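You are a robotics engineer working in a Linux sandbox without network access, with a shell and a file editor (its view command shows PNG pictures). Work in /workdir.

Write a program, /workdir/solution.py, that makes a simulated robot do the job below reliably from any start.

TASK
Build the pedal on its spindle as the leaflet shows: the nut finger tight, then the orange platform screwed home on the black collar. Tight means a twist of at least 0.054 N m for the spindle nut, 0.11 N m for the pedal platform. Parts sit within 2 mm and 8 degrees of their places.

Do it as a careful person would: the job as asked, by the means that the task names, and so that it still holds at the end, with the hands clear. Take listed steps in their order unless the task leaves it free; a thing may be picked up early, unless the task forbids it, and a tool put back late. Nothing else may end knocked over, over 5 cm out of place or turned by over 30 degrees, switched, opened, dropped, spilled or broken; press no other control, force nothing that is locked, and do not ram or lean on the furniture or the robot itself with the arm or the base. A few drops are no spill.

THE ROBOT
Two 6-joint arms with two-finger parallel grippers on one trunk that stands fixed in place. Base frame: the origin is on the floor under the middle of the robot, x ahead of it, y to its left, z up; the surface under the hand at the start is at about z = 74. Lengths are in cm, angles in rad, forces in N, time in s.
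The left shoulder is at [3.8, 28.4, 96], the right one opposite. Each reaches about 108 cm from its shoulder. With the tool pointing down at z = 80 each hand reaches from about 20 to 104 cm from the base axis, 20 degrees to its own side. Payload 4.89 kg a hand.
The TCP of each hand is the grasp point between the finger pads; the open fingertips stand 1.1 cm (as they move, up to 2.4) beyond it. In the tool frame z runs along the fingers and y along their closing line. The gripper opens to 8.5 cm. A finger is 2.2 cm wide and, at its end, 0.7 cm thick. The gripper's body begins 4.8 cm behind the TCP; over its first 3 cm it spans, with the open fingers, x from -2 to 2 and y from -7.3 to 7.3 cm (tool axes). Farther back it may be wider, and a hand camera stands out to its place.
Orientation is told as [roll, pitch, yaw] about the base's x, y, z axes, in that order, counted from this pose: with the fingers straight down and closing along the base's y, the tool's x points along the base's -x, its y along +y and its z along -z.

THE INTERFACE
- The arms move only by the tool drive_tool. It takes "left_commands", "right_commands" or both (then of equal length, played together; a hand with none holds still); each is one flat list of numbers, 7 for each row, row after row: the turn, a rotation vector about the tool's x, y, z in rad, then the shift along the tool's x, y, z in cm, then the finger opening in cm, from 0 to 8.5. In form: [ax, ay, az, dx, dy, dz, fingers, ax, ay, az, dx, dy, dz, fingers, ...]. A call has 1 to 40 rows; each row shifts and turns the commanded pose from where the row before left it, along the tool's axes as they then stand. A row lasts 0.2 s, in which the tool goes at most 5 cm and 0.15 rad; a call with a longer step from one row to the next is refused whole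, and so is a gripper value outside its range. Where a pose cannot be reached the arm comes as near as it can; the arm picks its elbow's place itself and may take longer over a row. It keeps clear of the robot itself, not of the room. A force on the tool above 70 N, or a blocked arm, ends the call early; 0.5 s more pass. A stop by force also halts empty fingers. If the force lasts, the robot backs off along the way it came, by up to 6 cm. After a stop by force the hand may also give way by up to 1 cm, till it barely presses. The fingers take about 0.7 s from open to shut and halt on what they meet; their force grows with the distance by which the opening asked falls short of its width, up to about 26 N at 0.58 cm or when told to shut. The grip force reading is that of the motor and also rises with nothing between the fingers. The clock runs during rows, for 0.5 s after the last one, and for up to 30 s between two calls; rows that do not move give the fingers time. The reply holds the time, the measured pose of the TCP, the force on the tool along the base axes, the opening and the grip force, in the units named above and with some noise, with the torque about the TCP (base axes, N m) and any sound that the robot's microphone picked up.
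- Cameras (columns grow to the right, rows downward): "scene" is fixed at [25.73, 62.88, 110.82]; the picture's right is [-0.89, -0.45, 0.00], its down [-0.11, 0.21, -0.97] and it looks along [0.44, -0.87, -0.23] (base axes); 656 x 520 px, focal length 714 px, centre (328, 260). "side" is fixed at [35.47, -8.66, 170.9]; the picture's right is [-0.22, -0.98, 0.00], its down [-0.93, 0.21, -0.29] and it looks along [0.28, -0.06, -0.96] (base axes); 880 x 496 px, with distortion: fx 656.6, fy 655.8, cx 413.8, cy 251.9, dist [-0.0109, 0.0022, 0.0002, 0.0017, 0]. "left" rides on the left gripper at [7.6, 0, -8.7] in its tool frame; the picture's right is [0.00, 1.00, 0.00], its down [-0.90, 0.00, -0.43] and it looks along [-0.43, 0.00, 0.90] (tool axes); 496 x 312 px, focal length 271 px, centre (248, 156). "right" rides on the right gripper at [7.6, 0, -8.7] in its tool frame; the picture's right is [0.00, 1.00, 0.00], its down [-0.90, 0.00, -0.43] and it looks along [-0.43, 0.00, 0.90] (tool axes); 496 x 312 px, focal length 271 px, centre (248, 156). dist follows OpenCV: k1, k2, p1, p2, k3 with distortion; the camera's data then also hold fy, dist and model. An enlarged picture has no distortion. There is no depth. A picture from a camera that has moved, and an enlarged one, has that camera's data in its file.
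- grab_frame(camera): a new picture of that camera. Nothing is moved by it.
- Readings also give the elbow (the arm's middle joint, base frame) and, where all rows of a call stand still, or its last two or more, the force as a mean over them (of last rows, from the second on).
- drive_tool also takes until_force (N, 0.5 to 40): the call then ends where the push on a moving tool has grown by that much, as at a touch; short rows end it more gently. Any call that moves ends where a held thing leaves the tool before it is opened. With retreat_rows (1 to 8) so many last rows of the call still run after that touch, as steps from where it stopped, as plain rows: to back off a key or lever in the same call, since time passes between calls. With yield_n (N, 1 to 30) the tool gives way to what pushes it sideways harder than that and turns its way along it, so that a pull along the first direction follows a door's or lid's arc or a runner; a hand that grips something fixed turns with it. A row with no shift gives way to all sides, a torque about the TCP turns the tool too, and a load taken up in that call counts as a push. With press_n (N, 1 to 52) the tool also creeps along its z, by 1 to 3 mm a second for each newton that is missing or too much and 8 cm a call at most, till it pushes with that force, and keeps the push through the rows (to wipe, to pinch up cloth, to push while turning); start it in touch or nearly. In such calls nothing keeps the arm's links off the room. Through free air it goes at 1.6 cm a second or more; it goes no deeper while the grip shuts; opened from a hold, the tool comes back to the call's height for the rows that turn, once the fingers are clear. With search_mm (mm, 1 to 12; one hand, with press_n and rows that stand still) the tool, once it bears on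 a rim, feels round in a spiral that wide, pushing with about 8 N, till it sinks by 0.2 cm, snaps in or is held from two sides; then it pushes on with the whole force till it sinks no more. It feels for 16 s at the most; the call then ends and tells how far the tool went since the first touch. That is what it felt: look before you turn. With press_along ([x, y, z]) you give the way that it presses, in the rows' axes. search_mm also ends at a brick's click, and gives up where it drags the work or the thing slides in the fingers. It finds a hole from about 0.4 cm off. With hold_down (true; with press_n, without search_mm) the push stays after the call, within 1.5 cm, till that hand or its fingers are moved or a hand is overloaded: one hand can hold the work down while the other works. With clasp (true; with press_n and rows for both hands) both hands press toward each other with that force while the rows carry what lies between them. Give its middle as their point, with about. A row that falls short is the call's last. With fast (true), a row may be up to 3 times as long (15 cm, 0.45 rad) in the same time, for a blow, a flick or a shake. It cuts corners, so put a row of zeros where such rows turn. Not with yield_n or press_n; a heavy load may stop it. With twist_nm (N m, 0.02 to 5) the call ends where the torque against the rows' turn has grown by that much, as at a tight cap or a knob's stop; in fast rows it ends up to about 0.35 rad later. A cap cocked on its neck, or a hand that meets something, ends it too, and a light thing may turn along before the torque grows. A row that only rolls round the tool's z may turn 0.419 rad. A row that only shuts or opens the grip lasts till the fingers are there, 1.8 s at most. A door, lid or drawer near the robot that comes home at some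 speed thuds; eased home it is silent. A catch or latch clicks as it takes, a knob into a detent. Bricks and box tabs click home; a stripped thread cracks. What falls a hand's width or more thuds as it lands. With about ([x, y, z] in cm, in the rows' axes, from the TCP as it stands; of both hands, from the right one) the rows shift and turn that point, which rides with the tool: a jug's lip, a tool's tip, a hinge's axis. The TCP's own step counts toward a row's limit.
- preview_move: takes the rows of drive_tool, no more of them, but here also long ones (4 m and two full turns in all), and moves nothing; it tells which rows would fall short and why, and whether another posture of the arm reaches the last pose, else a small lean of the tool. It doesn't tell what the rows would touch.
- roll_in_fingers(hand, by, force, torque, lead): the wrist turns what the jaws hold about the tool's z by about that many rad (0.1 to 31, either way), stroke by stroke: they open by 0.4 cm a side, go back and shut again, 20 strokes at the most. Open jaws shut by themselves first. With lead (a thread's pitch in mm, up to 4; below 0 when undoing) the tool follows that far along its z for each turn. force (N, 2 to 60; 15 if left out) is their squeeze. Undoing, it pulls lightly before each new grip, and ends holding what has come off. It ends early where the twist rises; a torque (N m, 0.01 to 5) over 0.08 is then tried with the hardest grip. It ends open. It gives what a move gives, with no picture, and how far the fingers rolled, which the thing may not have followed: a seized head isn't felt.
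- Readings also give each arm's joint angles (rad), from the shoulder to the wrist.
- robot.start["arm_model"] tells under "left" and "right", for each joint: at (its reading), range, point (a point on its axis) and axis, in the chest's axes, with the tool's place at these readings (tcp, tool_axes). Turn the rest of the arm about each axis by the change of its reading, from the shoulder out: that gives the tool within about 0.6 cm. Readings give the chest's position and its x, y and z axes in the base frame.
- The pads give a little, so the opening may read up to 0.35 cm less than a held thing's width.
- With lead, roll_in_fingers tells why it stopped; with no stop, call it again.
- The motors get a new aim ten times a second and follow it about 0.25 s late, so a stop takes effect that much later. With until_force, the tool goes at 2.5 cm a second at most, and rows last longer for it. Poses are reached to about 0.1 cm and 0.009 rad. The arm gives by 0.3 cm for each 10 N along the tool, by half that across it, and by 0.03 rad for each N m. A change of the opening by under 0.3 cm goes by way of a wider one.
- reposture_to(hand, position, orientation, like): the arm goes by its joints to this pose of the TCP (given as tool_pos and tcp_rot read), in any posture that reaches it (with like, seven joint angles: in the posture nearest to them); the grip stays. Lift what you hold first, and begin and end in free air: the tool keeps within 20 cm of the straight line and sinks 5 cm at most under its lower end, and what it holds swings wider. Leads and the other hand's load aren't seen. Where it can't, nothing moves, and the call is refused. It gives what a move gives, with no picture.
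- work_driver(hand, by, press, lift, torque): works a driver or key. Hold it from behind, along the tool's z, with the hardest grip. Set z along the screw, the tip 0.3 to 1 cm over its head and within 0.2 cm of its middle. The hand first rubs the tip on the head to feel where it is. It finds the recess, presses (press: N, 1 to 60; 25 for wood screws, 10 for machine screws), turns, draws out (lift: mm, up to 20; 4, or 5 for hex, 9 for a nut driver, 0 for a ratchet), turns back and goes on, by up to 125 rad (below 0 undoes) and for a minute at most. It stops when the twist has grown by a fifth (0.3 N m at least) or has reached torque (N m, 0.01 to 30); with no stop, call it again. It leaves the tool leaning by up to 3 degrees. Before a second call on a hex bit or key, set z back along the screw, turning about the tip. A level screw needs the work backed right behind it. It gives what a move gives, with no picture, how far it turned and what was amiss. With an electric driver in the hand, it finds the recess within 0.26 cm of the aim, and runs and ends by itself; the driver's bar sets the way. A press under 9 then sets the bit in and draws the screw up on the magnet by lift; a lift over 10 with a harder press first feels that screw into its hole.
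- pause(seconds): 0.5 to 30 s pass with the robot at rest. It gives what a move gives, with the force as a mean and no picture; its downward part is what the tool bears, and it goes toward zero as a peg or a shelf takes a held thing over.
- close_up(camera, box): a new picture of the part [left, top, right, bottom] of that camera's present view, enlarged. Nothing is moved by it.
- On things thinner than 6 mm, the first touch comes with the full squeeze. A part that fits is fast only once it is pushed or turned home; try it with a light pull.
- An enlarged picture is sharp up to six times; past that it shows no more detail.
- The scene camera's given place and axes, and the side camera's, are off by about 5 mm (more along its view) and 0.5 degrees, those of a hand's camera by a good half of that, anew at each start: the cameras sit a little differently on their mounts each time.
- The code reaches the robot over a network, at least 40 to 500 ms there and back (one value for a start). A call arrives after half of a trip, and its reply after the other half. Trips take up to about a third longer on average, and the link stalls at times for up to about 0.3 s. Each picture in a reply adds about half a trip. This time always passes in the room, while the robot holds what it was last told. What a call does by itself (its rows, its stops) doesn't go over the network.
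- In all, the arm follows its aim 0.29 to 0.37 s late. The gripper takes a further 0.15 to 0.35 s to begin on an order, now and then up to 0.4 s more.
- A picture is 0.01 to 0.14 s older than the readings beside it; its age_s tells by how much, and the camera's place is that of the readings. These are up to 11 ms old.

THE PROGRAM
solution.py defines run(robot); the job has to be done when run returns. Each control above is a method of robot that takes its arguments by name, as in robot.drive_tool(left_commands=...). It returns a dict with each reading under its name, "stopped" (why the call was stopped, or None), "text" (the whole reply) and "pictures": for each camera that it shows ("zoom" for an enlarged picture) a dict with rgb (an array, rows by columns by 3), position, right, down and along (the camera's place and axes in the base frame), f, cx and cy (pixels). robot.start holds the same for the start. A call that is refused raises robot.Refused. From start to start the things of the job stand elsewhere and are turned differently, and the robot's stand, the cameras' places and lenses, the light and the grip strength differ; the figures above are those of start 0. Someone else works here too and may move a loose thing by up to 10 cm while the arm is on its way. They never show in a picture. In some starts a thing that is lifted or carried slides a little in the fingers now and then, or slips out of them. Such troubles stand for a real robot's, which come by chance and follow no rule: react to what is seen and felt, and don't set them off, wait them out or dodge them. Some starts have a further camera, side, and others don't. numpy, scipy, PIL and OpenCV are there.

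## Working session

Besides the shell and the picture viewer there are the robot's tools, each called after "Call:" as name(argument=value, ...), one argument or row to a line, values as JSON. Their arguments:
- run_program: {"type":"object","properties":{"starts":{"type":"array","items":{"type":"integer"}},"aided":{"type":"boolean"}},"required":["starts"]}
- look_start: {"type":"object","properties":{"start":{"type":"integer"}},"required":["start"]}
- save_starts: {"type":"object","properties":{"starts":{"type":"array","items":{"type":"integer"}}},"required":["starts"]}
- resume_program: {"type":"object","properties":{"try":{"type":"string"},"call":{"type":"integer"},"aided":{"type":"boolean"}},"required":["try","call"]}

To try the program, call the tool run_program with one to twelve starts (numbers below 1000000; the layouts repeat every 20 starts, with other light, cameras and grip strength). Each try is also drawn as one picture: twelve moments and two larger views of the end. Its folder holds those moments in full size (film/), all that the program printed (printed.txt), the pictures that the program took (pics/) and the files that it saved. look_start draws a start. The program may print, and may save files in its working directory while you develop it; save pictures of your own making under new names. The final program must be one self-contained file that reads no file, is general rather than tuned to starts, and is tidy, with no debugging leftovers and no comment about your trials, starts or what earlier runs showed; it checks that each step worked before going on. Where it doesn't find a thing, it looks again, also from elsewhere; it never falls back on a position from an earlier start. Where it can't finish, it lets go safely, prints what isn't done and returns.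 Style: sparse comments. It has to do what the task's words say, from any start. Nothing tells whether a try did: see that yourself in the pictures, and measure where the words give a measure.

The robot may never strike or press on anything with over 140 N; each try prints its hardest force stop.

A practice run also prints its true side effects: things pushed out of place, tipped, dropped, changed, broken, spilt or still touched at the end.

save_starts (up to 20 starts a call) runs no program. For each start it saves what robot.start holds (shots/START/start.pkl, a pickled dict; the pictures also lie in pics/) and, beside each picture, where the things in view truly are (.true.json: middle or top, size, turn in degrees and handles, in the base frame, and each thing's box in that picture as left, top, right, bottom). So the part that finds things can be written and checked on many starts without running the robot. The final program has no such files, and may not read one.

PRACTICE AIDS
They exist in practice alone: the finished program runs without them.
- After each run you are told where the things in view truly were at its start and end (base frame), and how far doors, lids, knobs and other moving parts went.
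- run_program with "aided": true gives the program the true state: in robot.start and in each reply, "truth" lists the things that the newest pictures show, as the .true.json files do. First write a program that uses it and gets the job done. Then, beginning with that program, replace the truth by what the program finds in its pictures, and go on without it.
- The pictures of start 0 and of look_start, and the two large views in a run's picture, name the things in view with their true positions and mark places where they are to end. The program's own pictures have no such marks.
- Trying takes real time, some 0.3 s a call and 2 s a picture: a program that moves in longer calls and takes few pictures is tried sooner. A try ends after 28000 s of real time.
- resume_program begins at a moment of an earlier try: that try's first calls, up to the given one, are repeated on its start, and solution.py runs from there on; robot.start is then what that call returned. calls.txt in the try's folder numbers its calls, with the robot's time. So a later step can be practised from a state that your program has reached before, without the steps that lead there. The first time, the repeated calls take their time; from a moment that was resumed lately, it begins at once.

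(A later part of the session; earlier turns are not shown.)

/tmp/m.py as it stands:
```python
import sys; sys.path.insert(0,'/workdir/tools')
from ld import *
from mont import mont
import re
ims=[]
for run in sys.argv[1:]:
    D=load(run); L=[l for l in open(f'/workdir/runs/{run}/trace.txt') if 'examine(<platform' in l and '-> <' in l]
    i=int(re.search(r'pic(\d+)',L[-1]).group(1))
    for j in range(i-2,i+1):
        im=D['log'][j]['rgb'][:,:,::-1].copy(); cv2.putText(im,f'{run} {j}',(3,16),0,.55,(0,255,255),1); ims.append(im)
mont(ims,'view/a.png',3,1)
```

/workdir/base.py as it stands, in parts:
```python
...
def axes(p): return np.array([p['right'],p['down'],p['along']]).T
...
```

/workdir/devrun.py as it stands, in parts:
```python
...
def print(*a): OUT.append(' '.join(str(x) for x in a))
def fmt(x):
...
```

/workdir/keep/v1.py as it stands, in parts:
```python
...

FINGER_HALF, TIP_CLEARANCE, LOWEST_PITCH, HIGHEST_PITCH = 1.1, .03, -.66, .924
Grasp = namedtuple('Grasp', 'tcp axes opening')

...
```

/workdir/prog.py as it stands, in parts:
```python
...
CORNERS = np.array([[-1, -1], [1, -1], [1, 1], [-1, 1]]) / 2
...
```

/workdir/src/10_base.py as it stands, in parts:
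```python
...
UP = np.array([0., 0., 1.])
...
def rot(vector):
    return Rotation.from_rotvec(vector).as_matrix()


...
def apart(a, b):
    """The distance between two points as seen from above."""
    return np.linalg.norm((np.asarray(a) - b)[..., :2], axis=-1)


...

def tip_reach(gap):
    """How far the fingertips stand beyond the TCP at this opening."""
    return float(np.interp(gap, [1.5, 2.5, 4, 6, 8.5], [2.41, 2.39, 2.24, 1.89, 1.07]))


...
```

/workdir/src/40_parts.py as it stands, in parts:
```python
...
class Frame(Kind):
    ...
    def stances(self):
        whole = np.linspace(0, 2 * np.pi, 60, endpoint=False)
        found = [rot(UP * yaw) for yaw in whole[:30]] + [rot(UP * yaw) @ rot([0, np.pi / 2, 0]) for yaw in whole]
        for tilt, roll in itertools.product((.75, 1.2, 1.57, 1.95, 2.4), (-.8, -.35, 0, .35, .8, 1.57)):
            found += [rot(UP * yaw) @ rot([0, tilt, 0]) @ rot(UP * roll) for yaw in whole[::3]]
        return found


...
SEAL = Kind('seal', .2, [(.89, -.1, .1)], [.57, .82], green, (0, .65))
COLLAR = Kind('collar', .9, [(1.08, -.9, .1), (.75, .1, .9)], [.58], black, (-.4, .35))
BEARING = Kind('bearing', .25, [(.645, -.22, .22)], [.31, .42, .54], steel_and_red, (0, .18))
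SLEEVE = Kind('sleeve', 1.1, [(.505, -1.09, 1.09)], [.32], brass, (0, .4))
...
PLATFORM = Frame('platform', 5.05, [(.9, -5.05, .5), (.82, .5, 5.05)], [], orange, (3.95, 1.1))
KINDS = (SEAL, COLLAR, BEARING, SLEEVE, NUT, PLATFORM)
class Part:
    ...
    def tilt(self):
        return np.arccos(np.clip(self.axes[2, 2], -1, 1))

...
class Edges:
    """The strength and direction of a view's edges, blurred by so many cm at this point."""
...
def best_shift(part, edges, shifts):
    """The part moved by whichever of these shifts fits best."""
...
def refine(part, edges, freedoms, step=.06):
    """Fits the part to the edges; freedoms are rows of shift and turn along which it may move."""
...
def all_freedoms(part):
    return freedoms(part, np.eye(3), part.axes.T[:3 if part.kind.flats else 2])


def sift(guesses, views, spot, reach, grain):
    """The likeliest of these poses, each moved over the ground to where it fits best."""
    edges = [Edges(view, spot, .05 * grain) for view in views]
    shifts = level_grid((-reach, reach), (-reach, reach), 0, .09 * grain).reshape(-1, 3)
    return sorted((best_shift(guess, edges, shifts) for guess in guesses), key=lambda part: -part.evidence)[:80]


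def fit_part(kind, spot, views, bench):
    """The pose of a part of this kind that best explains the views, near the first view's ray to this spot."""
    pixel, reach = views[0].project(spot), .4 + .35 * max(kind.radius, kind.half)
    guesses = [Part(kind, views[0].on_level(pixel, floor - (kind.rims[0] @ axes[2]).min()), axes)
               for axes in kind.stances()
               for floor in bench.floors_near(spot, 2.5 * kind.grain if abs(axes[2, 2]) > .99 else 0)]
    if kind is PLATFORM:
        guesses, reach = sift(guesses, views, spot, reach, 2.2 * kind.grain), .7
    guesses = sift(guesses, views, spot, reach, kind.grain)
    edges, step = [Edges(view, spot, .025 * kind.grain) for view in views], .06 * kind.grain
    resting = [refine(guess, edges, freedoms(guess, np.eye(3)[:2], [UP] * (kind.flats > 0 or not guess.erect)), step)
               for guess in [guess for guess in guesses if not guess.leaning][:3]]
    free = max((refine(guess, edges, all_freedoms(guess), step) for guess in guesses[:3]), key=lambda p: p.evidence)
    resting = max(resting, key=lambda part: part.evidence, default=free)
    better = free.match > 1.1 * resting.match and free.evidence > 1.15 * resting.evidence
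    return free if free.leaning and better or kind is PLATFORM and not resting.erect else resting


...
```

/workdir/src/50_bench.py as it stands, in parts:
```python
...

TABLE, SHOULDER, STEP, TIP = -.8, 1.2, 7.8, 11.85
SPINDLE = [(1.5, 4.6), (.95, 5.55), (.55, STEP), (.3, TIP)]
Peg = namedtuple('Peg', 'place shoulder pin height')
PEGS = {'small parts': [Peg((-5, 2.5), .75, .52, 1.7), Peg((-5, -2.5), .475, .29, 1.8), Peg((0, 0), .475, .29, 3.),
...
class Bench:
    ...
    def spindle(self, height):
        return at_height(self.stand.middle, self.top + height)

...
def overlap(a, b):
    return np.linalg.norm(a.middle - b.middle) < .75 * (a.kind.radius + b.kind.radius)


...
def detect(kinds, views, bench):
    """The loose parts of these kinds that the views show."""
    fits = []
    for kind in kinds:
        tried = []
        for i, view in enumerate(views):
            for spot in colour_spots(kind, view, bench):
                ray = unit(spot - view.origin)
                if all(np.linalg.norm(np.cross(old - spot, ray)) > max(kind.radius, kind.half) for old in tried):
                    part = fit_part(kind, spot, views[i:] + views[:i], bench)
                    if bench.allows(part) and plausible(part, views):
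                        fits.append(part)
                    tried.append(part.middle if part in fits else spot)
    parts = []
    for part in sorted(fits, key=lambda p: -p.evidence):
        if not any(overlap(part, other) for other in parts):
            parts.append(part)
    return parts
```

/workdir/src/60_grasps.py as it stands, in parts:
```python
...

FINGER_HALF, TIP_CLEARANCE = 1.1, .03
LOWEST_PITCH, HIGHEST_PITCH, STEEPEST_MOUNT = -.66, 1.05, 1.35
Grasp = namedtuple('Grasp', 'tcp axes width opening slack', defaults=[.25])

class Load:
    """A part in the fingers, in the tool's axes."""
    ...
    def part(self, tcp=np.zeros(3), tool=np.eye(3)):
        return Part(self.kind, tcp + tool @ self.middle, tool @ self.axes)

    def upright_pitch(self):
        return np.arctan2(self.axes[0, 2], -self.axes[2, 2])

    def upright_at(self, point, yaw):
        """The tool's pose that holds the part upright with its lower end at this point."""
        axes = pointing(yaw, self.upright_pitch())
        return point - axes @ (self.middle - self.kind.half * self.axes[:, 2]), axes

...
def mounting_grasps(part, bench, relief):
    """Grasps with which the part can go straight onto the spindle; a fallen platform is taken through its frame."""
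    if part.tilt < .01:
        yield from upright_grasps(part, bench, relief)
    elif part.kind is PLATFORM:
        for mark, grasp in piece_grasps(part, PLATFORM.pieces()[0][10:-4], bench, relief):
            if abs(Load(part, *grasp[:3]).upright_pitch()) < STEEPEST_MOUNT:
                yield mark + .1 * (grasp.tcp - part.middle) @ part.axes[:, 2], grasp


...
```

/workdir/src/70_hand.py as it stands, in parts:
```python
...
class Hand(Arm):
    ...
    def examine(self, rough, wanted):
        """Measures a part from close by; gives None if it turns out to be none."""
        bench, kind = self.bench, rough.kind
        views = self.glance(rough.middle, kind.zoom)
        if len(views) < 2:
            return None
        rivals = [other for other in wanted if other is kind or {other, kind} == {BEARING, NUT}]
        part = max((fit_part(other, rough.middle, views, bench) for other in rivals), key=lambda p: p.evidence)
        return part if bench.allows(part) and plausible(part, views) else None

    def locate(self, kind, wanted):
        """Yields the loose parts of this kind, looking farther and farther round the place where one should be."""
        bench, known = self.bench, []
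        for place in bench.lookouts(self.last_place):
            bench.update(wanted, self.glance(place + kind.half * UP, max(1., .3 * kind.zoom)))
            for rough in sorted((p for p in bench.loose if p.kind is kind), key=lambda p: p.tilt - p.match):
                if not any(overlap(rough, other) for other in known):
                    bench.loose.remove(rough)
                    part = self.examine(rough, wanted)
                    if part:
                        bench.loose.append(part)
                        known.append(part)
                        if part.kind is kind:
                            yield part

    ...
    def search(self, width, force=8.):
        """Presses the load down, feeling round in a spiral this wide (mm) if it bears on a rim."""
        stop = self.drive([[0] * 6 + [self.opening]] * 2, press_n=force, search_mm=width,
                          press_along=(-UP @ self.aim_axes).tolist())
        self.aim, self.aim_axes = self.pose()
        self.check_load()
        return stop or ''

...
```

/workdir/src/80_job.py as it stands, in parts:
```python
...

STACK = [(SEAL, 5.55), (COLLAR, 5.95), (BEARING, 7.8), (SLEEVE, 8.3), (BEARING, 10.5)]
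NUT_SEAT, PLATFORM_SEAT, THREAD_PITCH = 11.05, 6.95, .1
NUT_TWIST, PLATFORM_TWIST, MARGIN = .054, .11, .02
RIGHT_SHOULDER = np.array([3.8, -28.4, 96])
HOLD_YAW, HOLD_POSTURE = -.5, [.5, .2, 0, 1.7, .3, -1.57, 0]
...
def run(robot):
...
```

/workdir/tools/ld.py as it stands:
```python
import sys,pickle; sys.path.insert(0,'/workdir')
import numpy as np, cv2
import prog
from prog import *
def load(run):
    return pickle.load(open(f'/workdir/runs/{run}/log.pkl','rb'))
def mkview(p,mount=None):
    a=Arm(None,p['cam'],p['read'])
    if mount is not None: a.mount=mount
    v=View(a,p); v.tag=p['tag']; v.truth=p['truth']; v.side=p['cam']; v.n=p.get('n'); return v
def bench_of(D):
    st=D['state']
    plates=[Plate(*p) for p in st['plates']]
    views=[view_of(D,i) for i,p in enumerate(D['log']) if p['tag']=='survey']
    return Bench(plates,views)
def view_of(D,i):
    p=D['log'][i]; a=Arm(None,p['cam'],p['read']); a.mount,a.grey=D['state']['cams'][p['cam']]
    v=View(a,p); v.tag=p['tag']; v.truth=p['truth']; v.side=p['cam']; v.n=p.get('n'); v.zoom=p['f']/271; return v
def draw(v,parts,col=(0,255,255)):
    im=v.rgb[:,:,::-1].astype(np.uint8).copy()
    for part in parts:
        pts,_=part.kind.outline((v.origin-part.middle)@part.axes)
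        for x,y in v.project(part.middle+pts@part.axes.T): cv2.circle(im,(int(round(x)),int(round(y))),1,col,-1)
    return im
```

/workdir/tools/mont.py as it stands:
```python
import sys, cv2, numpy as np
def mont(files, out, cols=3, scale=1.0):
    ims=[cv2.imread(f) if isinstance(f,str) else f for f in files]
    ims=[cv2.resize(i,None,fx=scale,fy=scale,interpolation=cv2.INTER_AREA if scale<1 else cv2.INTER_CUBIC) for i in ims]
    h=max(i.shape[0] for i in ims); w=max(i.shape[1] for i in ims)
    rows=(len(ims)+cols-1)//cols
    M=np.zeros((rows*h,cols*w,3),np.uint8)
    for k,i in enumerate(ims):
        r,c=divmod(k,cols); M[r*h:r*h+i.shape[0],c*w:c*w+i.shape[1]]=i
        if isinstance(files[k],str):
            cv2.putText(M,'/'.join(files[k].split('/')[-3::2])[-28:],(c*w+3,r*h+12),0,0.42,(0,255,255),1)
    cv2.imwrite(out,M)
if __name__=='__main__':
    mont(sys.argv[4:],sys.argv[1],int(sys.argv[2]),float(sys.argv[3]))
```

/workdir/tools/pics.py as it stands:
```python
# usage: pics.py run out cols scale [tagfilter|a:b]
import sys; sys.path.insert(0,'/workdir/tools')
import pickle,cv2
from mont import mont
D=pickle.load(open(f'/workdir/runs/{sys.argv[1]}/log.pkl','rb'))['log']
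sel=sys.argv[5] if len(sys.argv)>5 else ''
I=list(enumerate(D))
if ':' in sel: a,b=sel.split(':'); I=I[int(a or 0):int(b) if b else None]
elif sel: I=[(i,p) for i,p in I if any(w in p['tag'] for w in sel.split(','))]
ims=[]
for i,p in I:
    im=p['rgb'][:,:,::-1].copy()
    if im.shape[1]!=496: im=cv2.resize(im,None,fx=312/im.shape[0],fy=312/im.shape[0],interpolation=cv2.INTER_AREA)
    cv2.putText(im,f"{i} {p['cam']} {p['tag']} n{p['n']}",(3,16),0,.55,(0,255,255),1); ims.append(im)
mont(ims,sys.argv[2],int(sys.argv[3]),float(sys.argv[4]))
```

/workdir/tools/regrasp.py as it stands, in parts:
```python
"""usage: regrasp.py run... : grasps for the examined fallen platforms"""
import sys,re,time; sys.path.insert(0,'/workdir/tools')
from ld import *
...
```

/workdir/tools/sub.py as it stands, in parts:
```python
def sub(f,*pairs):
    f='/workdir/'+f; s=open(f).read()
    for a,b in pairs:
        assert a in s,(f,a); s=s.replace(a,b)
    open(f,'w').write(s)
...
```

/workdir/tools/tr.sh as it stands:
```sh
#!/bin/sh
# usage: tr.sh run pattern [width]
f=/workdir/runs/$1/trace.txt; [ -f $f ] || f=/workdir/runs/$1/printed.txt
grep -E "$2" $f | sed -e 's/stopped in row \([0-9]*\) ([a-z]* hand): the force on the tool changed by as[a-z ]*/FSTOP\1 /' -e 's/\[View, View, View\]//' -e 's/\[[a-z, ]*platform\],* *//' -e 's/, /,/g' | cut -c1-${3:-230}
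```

```bash
cd /workdir && grep -il "dropped" runs/0{29,30}*/* 2>/dev/null | head; python3 /tmp/m.py 032_start16 && sh tools/tr.sh 032_start9 'pick\(|take\(|search|set_down|RAISED|SOUND' 260 | sed -n 14,28p; sh tools/tr.sh 032_start17 'inspect|search|RAISED' 260 | tail -7; python3 tools/pics.py 032_start5 view/b.png 4 .75 inspect
```

```text
n325 t697   r.take(<platform [49.83,-24.33,78.66] tilt91 yaw-91 m0.34 e10.3>,G([45.35,-24.28,79.84] yp(-0.01,-0.25) w1.80 op2.80)) -> None | at [45.27,-24.23,79.72] d[-0.08,0.05,0.0] F[-1.1,0.3,-0.1] Tz0.0 gap1.59/26.3 load[-4.16,0.0,2.16] bot[-9.28,-12.35,3.9
n330 t728  r.search(3) ->  | at [63.48,-12.85,95.38] d[0.0,0.0,0.0] F[-1.1,2.6,6.4] Tz0.01 gap1.59/26.6 load[-4.16,0.0,2.16] bot[0.03,0.19,10.98]
n333 t747  r.search(3) ->  | at [63.69,-12.81,95.25] d[0.0,0.0,0.0] F[-0.6,2.3,5.7] Tz0.06 gap1.59/26.5 load[-4.16,0.0,2.16] bot[0.26,0.05,10.83]
n336 t767  r.search(4) ->  | at [63.52,-13.06,95.12] d[0.0,0.0,0.0] F[0.7,1.8,6.3] Tz-0.02 gap1.59/26.7 load[-4.16,0.0,2.16] bot[0.09,-0.13,10.71]
n339 t787  r.search(6) ->  | at [62.85,-13.14,95.01] d[0.0,0.0,0.0] F[1.8,-3.6,8.4] Tz-0.04 gap1.59/26.5 load[-4.16,0.0,2.16] bot[-0.52,-0.33,10.59]
n340 r.slide_on(9.550) RAISED Mishap the platform does not go onto the spindle
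n340 t788  r.set_down()
n345 t805  set_down -> None | at [45.9,-15.24,83.75] d[-0.07,0.06,0.02] F[-0.4,0.4,1.0] Tz-0.01 gap2.55/0.3
n364 t829  r.pick(<platform [48.14,-19.95,74.94] tilt90 yaw-6 m0.59 e44.7>,G([48.13,-16.73,76.66] yp(-1.57,-0.25) w1.80 op2.80))
n373 t851   r.take(<platform [48.14,-19.95,74.94] tilt90 yaw-6 m0.59 e44.7>,G([48.13,-16.73,76.66] yp(-1.57,-0.25) w1.80 op2.80)) -> None | at [48.13,-16.78,76.6] d[0.0,-0.05,0.06] F[-0.6,0.7,2.8] Tz0.0 gap1.9/26.6 load[-2.66,0.0,2.39] bot[-15.99,-13.02,0.13]
n378 t885  r.search(3) ->  | at [63.24,-13.69,88.73] d[0.0,0.0,0.0] F[1.1,4.4,5.0] Tz0.0 gap1.9/27.0 load[-2.66,0.0,2.39] bot[0.17,-0.32,5.71]
n420 t956  r.pick(<platform [63.64,-28.04,76.93] tilt100 yaw81 m0.54 e39.5>,G([63.22,-27.39,78.84] yp(-1.00,0.45) w1.80 op2.80))
n429 t977   r.take(<platform [63.64,-28.04,76.93] tilt100 yaw81 m0.54 e39.5>,G([63.22,-27.39,78.84] yp(-1.00,0.45) w1.80 op2.80)) -> None | at [63.18,-27.4,78.76] d[-0.04,-0.01,0.04] F[-0.2,-0.2,0.0] Tz0.01 gap1.95/27.0 load[-1.5,0.0,1.31] bot[-3.24,-11.9,3.02
n434 t1013  r.search(3) ->  | at [63.01,-13.37,84.57] d[0.0,0.0,0.0] F[5.7,5.2,5.0] Tz0.01 gap1.95/26.8 load[-1.5,0.0,1.31] bot[-0.05,-0.07,5.82]
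n478 t1093  r.pick(<platform [57.8,-17.3,75.46] tilt87 yaw-20 m0.60 e47.7>,G([56.89,-17.98,77.11] yp(0.65,0.25) w1.80 op2.80))
n83 t203  r.search(3) ->  | at [69.5,8.04,90.76] d[0.0,0.0,0.0] F[-1.7,2.4,6.7] Tz-0.01 gap1.84/31.7 load[-0.01,0.0,5.14] bot[0.35,0.07,5.83]
n90 t216 r.inspect(platform,5.550) -> <platform [69.47,8.03,85.6] tilt4 yaw89 m0.53 e28.8> | at [58.94,2.51,96.77] d[-0.03,0.05,0.1] F[-0.6,-0.3,-0.9] Tz0.0 gap8.51/0.1 pic28 TRUE platform [69.4,8.0,85.7] y179 t5
n136 t337  r.search(3) ->  | at [69.27,7.77,90.79] d[0.0,0.0,0.0] F[2.7,1.0,6.6] Tz0.02 gap1.83/31.8 load[0.01,0.0,5.16] bot[0.18,-0.18,5.84]
n143 t350 r.inspect(platform,5.550) -> <platform [69.33,7.88,85.64] tilt5 yaw89 m0.52 e27.7> | at [58.96,2.49,96.58] d[-0.02,0.04,-0.04] F[0.0,-0.5,0.5] Tz0.0 gap8.51/0.0 pic37 TRUE platform [69.3,7.8,85.7] y179 t4
n198 t502  r.search(3) -> stopped in row 2 (right hand): the arm was blocked (forearm on somethi | at [68.14,6.98,86.24] d[0.0,0.0,0.0] F[0.7,-0.7,-1.3] Tz-0.01 gap2.0/35.3 load[-1.51,0.0,1.3] bot[0.0,0.24,7.64]
n204 t514 r.inspect(platform,5.550) -> None | at [59.0,13.55,96.65] d[0.01,-0.01,0.01] F[0.6,0.7,-0.9] Tz-0.02 gap8.52/0.0 pic49
n240 r.fetch(platform,) RAISED GiveUp no platform is to be found where the fingers can take it
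```

View /workdir/view/a.png

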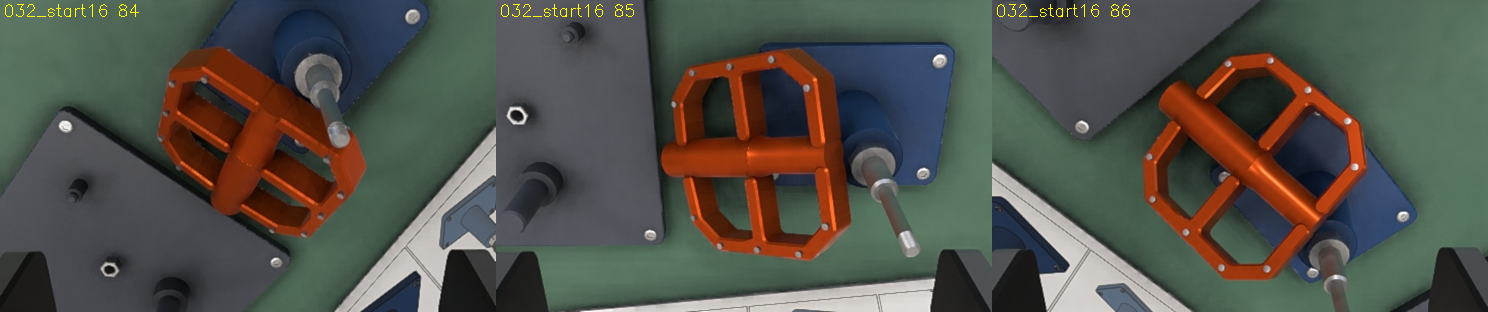

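```bash
cd /workdir && grep -E "pick\(|bring_over|STOP" runs/032_start17/trace.txt | tail -4 | cut -c1-330; grep "examine(<platform" runs/032_start{9,16}/trace.txt | sed -e 's/.*examine(//; s/| at.*pic/pic/; s/, \[platform\]//' | cut -c1-220 | grep -E "78.66|tilt70|tilt[3-6]"; python3 tools/regrasp.py 032_start16 | tail -1; python3 - <<'EOF'
import pickle,numpy as np
s=pickle.load(open('/workdir/shots/0/start.pkl','rb'))
m=s['arm_model']['right']
for k,v in m.items(): print(k,v)
EOF
```

```text
n134 t313 r.bring_over_spindle() -> None | at [69.13, 7.99, 98.26] d[-0.04, -0.01, -0.03] F[0.2, 0.0, -0.6] Tz0.02 gap1.83/31.5
n184 t451  r.pick(<platform [72.99, -15.05, 75.77] tilt103 yaw88 m0.57 e42.4>, G([72.97, -14.29, 77.75] yp(-1.55,0.45) w1.80 op2.80))
n196 t492 r.bring_over_spindle() -> None | at [68.2, 6.74, 91.97] d[0.02, 0.0, 0.01] F[1.5, -0.3, -1.4] Tz0.02 gap2.0/35.8
      STOP drive_tool stopped in row 2 (right hand): the arm was blocked (forearm on something outside); the commanded pose is now the measured one
<platform [49.82, -23.29, 79.08] tilt0 yaw92 m0.47 e6.0>) -> <platform [49.83, -24.33, 78.66] tilt91 yaw-91 m0.34 e10.3> pic74 TRUE platform [49.4, -24.2, 79.0] y180 t180 cpu5
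<platform [65.02, -7.65, 77.62] tilt54 yaw78 m0.56 e34.9>) -> <platform [65.04, -7.73, 77.55] tilt70 yaw60 m0.39 e21.0> pic86 TRUE platform [65.0, -7.7, 77.6] y-171 t56 cpu10
032_start16 86 [ 0.8 -5.7  2.8] t55 | 0 1s | 34 m-1.8 yp(0.15,-0.05) w1.6 op2.6 at[0.4 2.2 4.5] up0.24 flat-0.97 3s
at [-0.10926, 0.06475, 0.0, 1.63031, 1.69489, 1.57097, -0.10961]
range [[-2.96706, 2.96706], [-1.65806, 1.95477], [0.0, 0.0], [0.03491, 2.86234], [-1.15192, 4.76475], [-2.96706, 2.96706], [-3.05433, 3.05433]]
point [[6.0, -42.0, 0.0], [7.5, -28.28, 0.0], [7.5, -28.28, 0.0], [8.81, -41.6, 42.41], [47.48, -45.84, 37.56], [48.86, -33.22, 37.56], [58.8, -34.31, 27.56]]
axis [[0.0, 0.0, 1.0], [0.109, 0.994, 0.0], [0.0, 0.0, 0.0], [0.109, 0.994, 0.0], [-0.109, -0.994, 0.0], [-0.994, 0.109, 0.0001], [-0.0001, -0.0001, -1.0]]
slides [False, False, False, False, False, False, False]
tcp [58.8, -34.31, 13.35]
tool_axes [[-1.0, -0.0003, 0.0001], [-0.0003, 1.0, -0.0001], [-0.0001, -0.0001, -1.0]]
```

```bash
cd /workdir && grep -E "bring_over|search" runs/032_start17/trace.txt | tail -2 | cut -c1-200; python3 - <<'EOF'
import pickle,numpy as np,cv2
D=pickle.load(open('/workdir/runs/032_start17/log.pkl','rb'))
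im=cv2.imread('/workdir/runs/032_start17/film.png'); print(im.shape)
EOF
ls runs/032_start17/film; grep -n "^19[5-9] \|^20[01] " runs/032_start17/calls.txt
```

```text
n196 t492 r.bring_over_spindle() -> None | at [68.2, 6.74, 91.97] d[0.02, 0.0, 0.01] F[1.5, -0.3, -1.4] Tz0.02 gap2.0/35.8
n198 t502  r.search(3) -> stopped in row 2 (right hand): the arm was blocked (forearm on somethi | at [68.14, 6.98, 86.24] d[0.0, 0.0, 0.0] F[0.7, -0.7, -1.3] Tz-0.01 gap2.0/35.3 load[-1.51, 0.0, 1.3]
(1000, 1280, 3)
00_0s.png
01_26s.png
02_47s.png
03_96s.png
04_135s.png
05_164s.png
06_228s.png
07_271s.png
08_355s.png
09_466s.png
10_546s.png
11_648s.png
195:195 484.9 s preview_move
196:196 492.4 s drive_tool
197:197 495.2 s drive_tool
198:198 501.8 s drive_tool
199:199 503.5 s drive_tool
200:200 505.7 s drive_tool
201:201 509.9 s drive_tool
```

View /workdir/runs/032_start17/film.png

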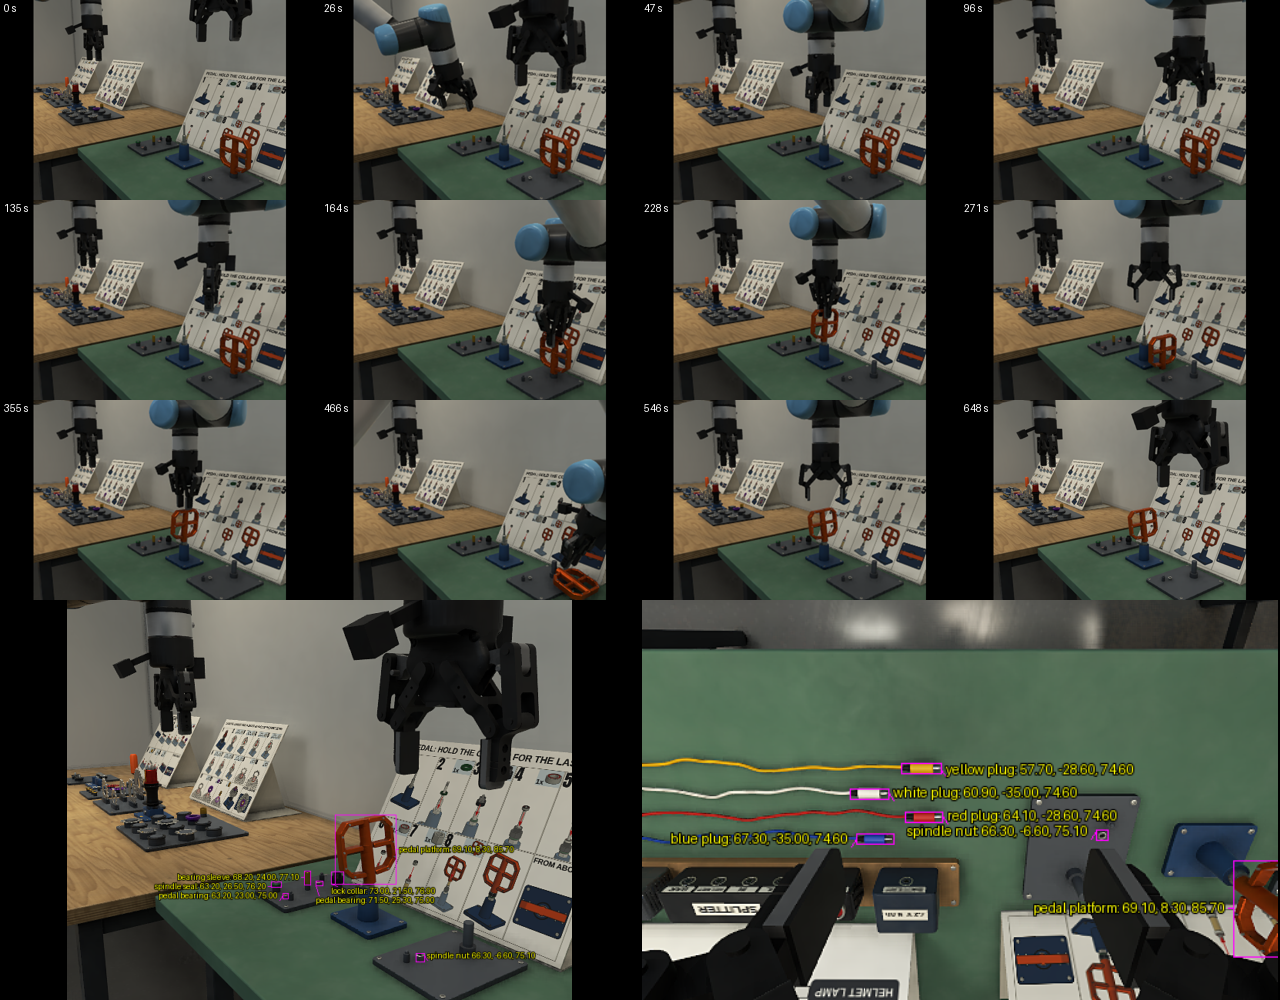

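```bash
cd /workdir && cat > tools/fitset.py <<'EOF'
"""usage: fitset.py kind n run... : fits examine views from perturbed spots and compares with the truth"""
import sys,re,time,os; sys.path.insert(0,'/workdir/tools')
from ld import *
from devrun import fmt,short
from multiprocessing import Pool
kind=[k for k in KINDS if k.name==sys.argv[1]][0]
def one(run):
    D=load(run); b=bench_of(D); out=[]; rng=np.random.default_rng(1); seen=[]
    for l in open(f'/workdir/runs/{run}/trace.txt'):
        m=re.search(r'examine\(<%s (\[.*?\]) tilt(\d+).*pic(\d+) TRUE \w+ (\[.*?\]) y\S+ t(\d+)'%kind.name,l)
        if not m: continue
        c,tt=np.array(eval(m.group(4))),int(m.group(5))
        if any(apart(c,s)<1 for s in seen) or (tt==0 and c[2]>80.9): continue
        seen.append(c)
        i=int(m.group(3)); vs=[view_of(D,j) for j in range(i-2,i+1) if 'examine' in D['log'][j]['tag']]
        for k in range(int(sys.argv[2])):
            t=time.process_time(); p=fit_part(kind,c+rng.uniform(-1,1,3)*[1.2,1.2,.5],vs[k%3:]+vs[:k%3],b)
            e=np.linalg.norm(p.middle-c); et=abs(np.degrees(p.tilt)-tt)
            out.append((e<.3 and et<4,f"{run} {i} true{c} t{tt} {fmt(p)} err{e:.2f} {et:.0f}",time.process_time()-t,p.match))
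    return out
if __name__=='__main__':
    R=sum(Pool(2).map(one,sys.argv[3:],1),[])
    for ok,s,t,m in R:
        if not ok: print(s)
    print(sum(r[0] for r in R),'of',len(R),'mean cpu',np.mean([r[2] for r in R]).round(1),'lowest good match',np.sort([r[3] for r in R if r[0]])[:5].round(2))
EOF
cat > /tmp/e5.py <<'EOF'
import sys; sys.path.insert(0,'/workdir/tools')
from sub import sub, between
sub('src/40_parts.py',
("""        found = [rot(UP * yaw) for yaw in whole[:30]] + [rot(UP * yaw) @ rot([0, np.pi / 2, 0]) for yaw in whole]
""","""        found = [rot(UP * yaw) @ rot([0, tilt, 0]) for yaw in whole[:30] for tilt in CORNERS[:, 0] * 0 + np.arange(4) * np.pi / 2]
""".replace("CORNERS[:, 0] * 0 + ","")),
("""    free = max((refine(guess, edges, all_freedoms(guess), step) for guess in guesses[:3]), key=lambda p: p.evidence)
""","""    if kind is PLATFORM and not (guesses[0].erect and resting[0].match > .45):
        blurred = [Edges(view, spot, .2) for view in views]
        guesses = likeliest(refine(guess, blurred, all_freedoms(guess), .4) for guess in guesses[:8])
    free = likeliest(refine(guess, edges, all_freedoms(guess), step) for guess in guesses[:3])[0]
"""),
("    resting = max(resting, key=lambda part: part.evidence, default=free)\n","    resting = likeliest(resting or [free])[0]\n"),
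("    return sorted((best_shift(guess, edges, shifts) for guess in guesses), key=lambda part: -part.evidence)[:80]","    return likeliest(best_shift(guess, edges, shifts) for guess in guesses)[:80]"),
("def sift(","def likeliest(parts):\n    return sorted(parts, key=lambda part: -part.evidence)\n\n\ndef sift("),
)
sub('src/50_bench.py',("    for part in sorted(fits, key=lambda p: -p.evidence):","    for part in likeliest(fits):"),
("TABLE, SHOULDER, STEP, TIP = -.8, 1.2, 7.8, 11.85\n","TABLE, SHOULDER, STEP, TIP = -.8, 1.2, 7.8, 11.85\nSEAL_SEAT, COLLAR_SEAT, PLATFORM_SEAT, NUT_SEAT = 5.55, 5.95, 6.95, 11.05\n"))
sub('src/80_job.py',("STACK = [(SEAL, 5.55), (COLLAR, 5.95), (BEARING, 7.8), (SLEEVE, 8.3), (BEARING, 10.5)]\nNUT_SEAT, PLATFORM_SEAT, THREAD_PITCH = 11.05, 6.95, .1\nNUT_TWIST, PLATFORM_TWIST, MARGIN = .054, .11, .02\n",
"STACK = [(SEAL, SEAL_SEAT), (COLLAR, COLLAR_SEAT), (BEARING, STEP), (SLEEVE, STEP + .5), (BEARING, STEP + 2.7)]\nTHREAD_PITCH, NUT_TWIST, PLATFORM_TWIST, MARGIN = .1, .054, .11, .02\n"))
sub('src/60_grasps.py',("FINGER_HALF, TIP_CLEARANCE = 1.1, .03\nLOWEST_PITCH, HIGHEST_PITCH, STEEPEST_MOUNT = -.66, 1.05, 1.35\n","FINGER_HALF, TIP_CLEARANCE, LOWEST_PITCH, HIGHEST_PITCH = 1.1, .03, -.66, .9\n"),
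("""            if abs(Load(part, *grasp[:3]).upright_pitch()) < STEEPEST_MOUNT:
""","""            if wrist_height(*Load(part, *grasp[:3]).upright_at(bench.spindle(PLATFORM_SEAT), 0)) > bench.top + 10:
"""))
sub('src/10_base.py',("def tip_reach(gap):",'''def wrist_height(tcp, axes):
    """How high the forearm ends if the tool leans straight away from the robot."""
    return tcp[2] - 24.2 * axes[2, 2] - 10 * np.hypot(*axes[:2, 2])


def tip_reach(gap):'''))
sub('src/70_hand.py',("                if not any(overlap(rough, other) for other in known):","                if sum(overlap(rough, other) for other in known) < 2:"),
("""        part = max((fit_part(other, rough.middle, views, bench) for other in rivals), key=lambda p: p.evidence)""","""        part = likeliest(fit_part(other, rough.middle, views, bench) for other in rivals)[0]"""))
EOF
python3 /tmp/e5.py && sh tools/build.sh && time python3 tools/fitset.py platform 2 032_start2 032_start9 032_start14 032_start16 032_start17 031_start2 031_start5 031_start9
```

```text
66 of 66 mean cpu 5.1 lowest good match [0.47 0.47 0.47 0.47 0.47]
real	3m2.020s
user	5m43.974s
sys	0m0.800s
```

```bash
cd /workdir; ls; wc -l src/*.py; cat src/10_base.py
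```

```text
__pycache__
base.py
devlog.py
devrun.py
devutil.py
keep
pics
prog.py
runs
shots
solution.py
src
start0
tools
view
  301 src/10_base.py
  106 src/20_plates.py
   53 src/30_survey.py
  290 src/40_parts.py
  169 src/50_bench.py
  171 src/60_grasps.py
  243 src/70_hand.py
  264 src/80_job.py
 1597 total
"""Builds the pedal on its spindle. Lengths are in cm, angles in rad, forces in N, twists in N m."""
import contextlib
import functools
import itertools
from collections import namedtuple

import cv2
import numpy as np
from scipy.optimize import least_squares, minimize
from scipy.spatial.transform import Rotation

UP = np.array([0., 0., 1.])
DOWN = np.diag([-1., 1., -1.])
CAMERA_AT = np.array([7.63, 0., -8.68])
CAMERA_AXES = np.array([[0, 1, 0], [-.9026, 0, -.4304], [-.4304, 0, .9026]]).T
FOCAL, WIDTH, HEIGHT = 271., 496, 312
OPEN = 8.5


class Mishap(Exception):
    """A step went otherwise than planned; it may be tried again."""


class GiveUp(Exception):
    """The job cannot be carried on."""


# ---- Geometry

def rot(vector):
    return Rotation.from_rotvec(vector).as_matrix()


def unit(vector):
    vector = np.asarray(vector, float)
    return vector / np.linalg.norm(vector, axis=-1, keepdims=True)


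def heading(yaw):
    return np.array([np.cos(yaw), np.sin(yaw), 0.])


def bearing_of(vector):
    return np.arctan2(vector[1], vector[0])


def at_height(point, z):
    return np.array([point[0], point[1], z], float)


def apart(a, b):
    """The distance between two points as seen from above."""
    return np.linalg.norm((np.asarray(a) - b)[..., :2], axis=-1)


def wrap(angle, period=2 * np.pi):
    return (angle + period / 2) % period - period / 2


def ramp(value, start, full):
    return np.clip((value - start) / (full - start), 0, 1)


def level_grid(x_range, y_range, z, cell):
    x, y = np.meshgrid(np.arange(*x_range, cell), np.arange(*y_range, cell), indexing='ij')
    return np.stack([x, y, np.full_like(x, z)], -1)


def circle(radius, height):
    """Points round the z axis, and the steps between them."""
    angles = np.linspace(0, 2 * np.pi, int(radius * 40) + 6, endpoint=False)
    spokes = np.stack([np.cos(angles), np.sin(angles), 0 * angles], -1)
    return radius * spokes + height * UP, np.cross(UP, spokes) * radius * angles[1]


def line(start, end, spacing=.13):
    start, end = np.asarray(start, float), np.asarray(end, float)
    n = max(2, int(np.linalg.norm(end - start) / spacing))
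    return start + (np.arange(n)[:, None] + .5) / n * (end - start), np.tile((end - start) / n, (n, 1))


def fill_hull(image, pixels, value):
    cv2.fillConvexPoly(image, cv2.convexHull((pixels * 16).round().astype(np.int32)), float(value), shift=4)


# ---- The arm, its gripper and its camera

def pointing(yaw=0., pitch=0.):
    """Tool axes with the fingers down; a positive pitch raises the camera's side."""
    return rot([0, 0, yaw]) @ rot([0, pitch, 0]) @ DOWN


def yaw_and_pitch(axes):
    yaw = np.arctan2(-axes[0, 1], axes[1, 1])
    return np.array([yaw, np.arctan2(-axes[:, 2] @ heading(yaw), -axes[2, 2])])


def viewpoint(point, axes, distance):
    """Where the TCP has to be for the camera to look straight at this point."""
    return np.asarray(point, float) - axes @ (CAMERA_AXES[:, 2] * distance + CAMERA_AT)


def wrist_height(tcp, axes):
    """How high the forearm ends if the tool leans straight away from the robot."""
    return tcp[2] - 24.2 * axes[2, 2] - 10 * np.hypot(*axes[:2, 2])


def tip_reach(gap):
    """How far the fingertips stand beyond the TCP at this opening."""
    return float(np.interp(gap, [1.5, 2.5, 4, 6, 8.5], [2.41, 2.39, 2.24, 1.89, 1.07]))


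def finger_boxes(gap, opening):
    """The x, y and z ranges, in the tool's axes, that one finger sweeps between two openings."""
    tip, inner, outer = tip_reach(gap), gap / 2, opening / 2
    return [[(-1.1, 1.1), (inner, outer + .7), (tip - .7, tip)],
            [(-1.1, 1.1), (inner, outer + 1.35), (tip - 3.75, tip - .7)],
            [(-1.6, 1.6), (inner + .4, outer + 3.2), (tip - 5.7, tip - 3.2)],
            [(-2.1, 2.1), (0, min(7.3, outer + 5.4)), (-7.8, tip - 5.6)]]


BODY_BOXES = [[(-3.4, 3.4), (0, 7.2), (-10, -7.5)], [(-6.3, 10.8), (0, 3.), (-12, -7.5)],
              [(-4.5, 4.5), (0, 4.5), (-18, -10)], [(-7, 7), (0, 7), (-31, -17)]]


class Arm:
    """One arm; keeps track of the commanded pose from which the rows count."""

    def __init__(self, robot, side, readings):
        self.robot, self.side, self.readings = robot, side, readings
        self.sign = 1 if side == 'left' else -1
        self.opening = min(OPEN, self.read('finger_gap'))
        self.aim, self.aim_axes = self.pose()
        self.mount, self.grey = np.zeros(7), np.zeros(3)

    def read(self, name):
        return self.readings[f'{self.side}_{name}']

    def pose(self):
        axes = Rotation.from_euler('xyz', self.read('tcp_rot')).as_matrix() @ DOWN
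        return np.array(self.read('tool_pos'), float), axes

    def note(self, reply):
        self.readings.update(reply)
        return reply['stopped']

    def commands(self, rows):
        return {f'{self.side}_commands': [float(x) for row in rows for x in row]}

    def drive(self, rows, **options):
        for first in range(0, len(rows), 40):
            stop = self.note(self.robot.drive_tool(**self.commands(rows[first:first + 40]), **options))
            if stop:
                return stop
        return None

    def rows_for(self, path, turn_step=.14):
        """Rows through these waypoints, with shifts in the tenths of a mm that the robot works in."""
        rows, here, axes = [], self.aim, self.aim_axes
        for goal, goal_axes, step in path:
            start, turn = here, Rotation.from_matrix(axes.T @ goal_axes).as_rotvec()
            n = int(np.ceil(max(np.linalg.norm(goal - start) / step, np.linalg.norm(turn) / turn_step) - 1e-6))
            for i in range(1, n + 1):
                shift = np.round((start + (goal - start) * i / n - here) @ axes, 2)
                rows.append([*(turn / n), *shift, self.opening])
                here, axes = here + axes @ shift, axes @ rot(turn / n)
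        return rows

    def follow(self, path, **options):
        """Drives through (position, axes, step) waypoints; returns why it stopped, if it did."""
        start = self.aim
        stop = self.drive(self.rows_for(path) + [[0] * 6 + [self.opening]], **options)
        self.aim, self.aim_axes = path[-1][:2]
        actual, axes = self.pose()
        if stop and "row's line" in stop and len(path) == 1:
            way = unit(self.aim - start)
            self.aim = start + way * ((actual - start) @ way)
        elif stop or 'press_n' in options:
            self.aim, self.aim_axes = actual, axes
        return stop

    def go(self, path):
        """Follows a path through free air, and makes sure that the tool has arrived."""
        goal, axes, _ = path[-1]
        for _ in range(3):
            stop = self.follow(path)
            if stop:
                raise Mishap(stop)
            actual, actual_axes = self.pose()
            twist = Rotation.from_matrix(axes.T @ actual_axes).as_rotvec()
            if np.linalg.norm(actual - goal) < .35 and np.linalg.norm(twist) < .03:
                self.aim, self.aim_axes = goal + .3 * (actual - goal), axes @ rot(.3 * twist)
                return
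            self.aim, self.aim_axes, path = actual, actual_axes, path[-1:]
        raise Mishap('a pose is out of reach')

    def move(self, goal, axes=None, step=4.):
        self.go([(goal, self.aim_axes if axes is None else axes, step)])

    def settle(self, goal, axes, within=.045):
        """Comes closer to a pose than one move does; slight leans get the joints off their dead spots."""
        self.move(goal, axes, .5)
        for k in range(8):
            miss = (goal - self.pose()[0]) * [1, 1, 0]
            if np.linalg.norm(miss) < within:
                return
            self.follow([(self.aim + .5 * miss, rot(.005 * heading(2.4 * k)) @ axes, .5)])

    def feel(self, goal, force, step=.2, axes=None):
        """Moves toward the goal until the tool meets this force; tells whether it did."""
        return self.follow([(goal, self.aim_axes if axes is None else axes, step)], until_force=force)

    def reaches(self, path):
        rows = self.rows_for([(goal, axes, 400) for goal, axes, _ in path], np.pi)
        try:
            return 'every row is in reach' in self.robot.preview_move(**self.commands(rows))['text']
        except self.robot.Refused:
            return False

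    def repose(self, goal, axes, like):
        """Goes to a pose by the joints, in the posture nearest to these joint angles."""
        orientation = Rotation.from_matrix(axes @ DOWN).as_euler('xyz').tolist()
        try:
            self.note(self.robot.reposture_to(hand=self.side, position=goal.tolist(), orientation=orientation,
                                              like=list(like)))
        except self.robot.Refused as refusal:
            raise Mishap(str(refusal))
        self.aim, self.aim_axes = self.pose()

    def fingers(self, opening):
        self.opening = opening
        self.drive([[0] * 6 + [opening]])
        return self.read('finger_gap')

    def look(self, at=None, zoom=1.):
        if zoom == 1:
            return View(self, self.robot.grab_frame(camera=self.side)['pictures'][self.side])
        half = np.array([WIDTH, HEIGHT]) / zoom / 2
        middle = np.clip(View(self).project(at), half, [WIDTH, HEIGHT] - half)
        box = [int(round(x)) for x in (*(middle - half), *(middle + half))]
        return View(self, self.robot.close_up(camera=self.side, box=box)['pictures']['zoom'])


class View:
    """A hand camera's picture with the pose that the hand had."""
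    table_tint = np.array([-.25, -.25])

    def __init__(self, arm, picture=None):
        picture = picture or dict(rgb=np.zeros((HEIGHT, WIDTH, 3)), f=FOCAL, cx=WIDTH / 2, cy=HEIGHT / 2)
        self.arm, self.rgb = arm, picture['rgb'].astype(np.float32)
        self.nominal_f, self.centre = picture['f'], np.array([picture['cx'], picture['cy']]) - .5
        self.tcp, self.tool = arm.pose()
        self.gap = arm.read('finger_gap')
        self.set_mount(arm.mount)

    def set_mount(self, mount):
        self.origin = self.tcp + self.tool @ (CAMERA_AT + mount[3:6])
        self.axes = self.tool @ CAMERA_AXES @ rot(mount[:3])
        self.f = self.nominal_f * (1 + mount[6])

    def project(self, points):
        q = (np.asarray(points, float) - self.origin) @ self.axes
        return q[..., :2] / np.maximum(q[..., 2:], .1) * self.f + self.centre

    def on_level(self, pixels, z):
        pixels = (np.asarray(pixels, float) - self.centre) / self.f
        rays = np.concatenate([pixels, np.ones_like(pixels[..., :1])], -1) @ self.axes.T
        return self.origin + rays * (z - self.origin[2]) / rays[..., 2:]

    def scale(self, point):
        return self.f / np.linalg.norm(point - self.origin)

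    def inside(self, pixels, margin=1):
        height, width = self.rgb.shape[:2]
        return np.all((pixels >= margin) & (pixels <= [width - 1 - margin, height - 1 - margin]), -1)

    def sample(self, pixels, image=None):
        image = self.rgb if image is None else image
        grid = np.asarray(pixels, np.float32).reshape(-1, pixels.shape[-2], 2)
        values = cv2.remap(image, grid, None, cv2.INTER_LINEAR, borderMode=cv2.BORDER_REPLICATE)
        return values.reshape(pixels.shape[:-1] + image.shape[2:])

    def past_fingers(self, margin=.3):
        """One where the hand's own fingers do not block the view, else zero."""
        mask = np.ones(self.rgb.shape[:2], np.float32)
        for box, side in itertools.product(finger_boxes(self.gap, self.gap), (-1, 1)):
            corners = np.array(list(itertools.product(*(np.array(box) + [-margin, margin])))) * [1, side, 1]
            fill_hull(mask, self.project(self.tcp + corners @ self.tool.T), 0)
        return mask

    def tones(self):
        """Per pixel: log lightness, and red and blue against green, all counted from the trays' grey."""
        level = np.log(cv2.GaussianBlur(self.rgb, (0, 0), .7) + 4) - self.arm.grey
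        light, tint = level.mean(2), level[..., ::2] - level[..., 1:2]
        table = np.linalg.norm(tint - self.table_tint, axis=-1) < .1
        ground = (table | (np.linalg.norm(tint, axis=-1) < .1)) & (abs(light) < .5)
        if ground.mean() > .2:
            light -= np.median((light - .17 * table)[ground])
        return np.dstack([light, tint]).astype(np.float32)
```

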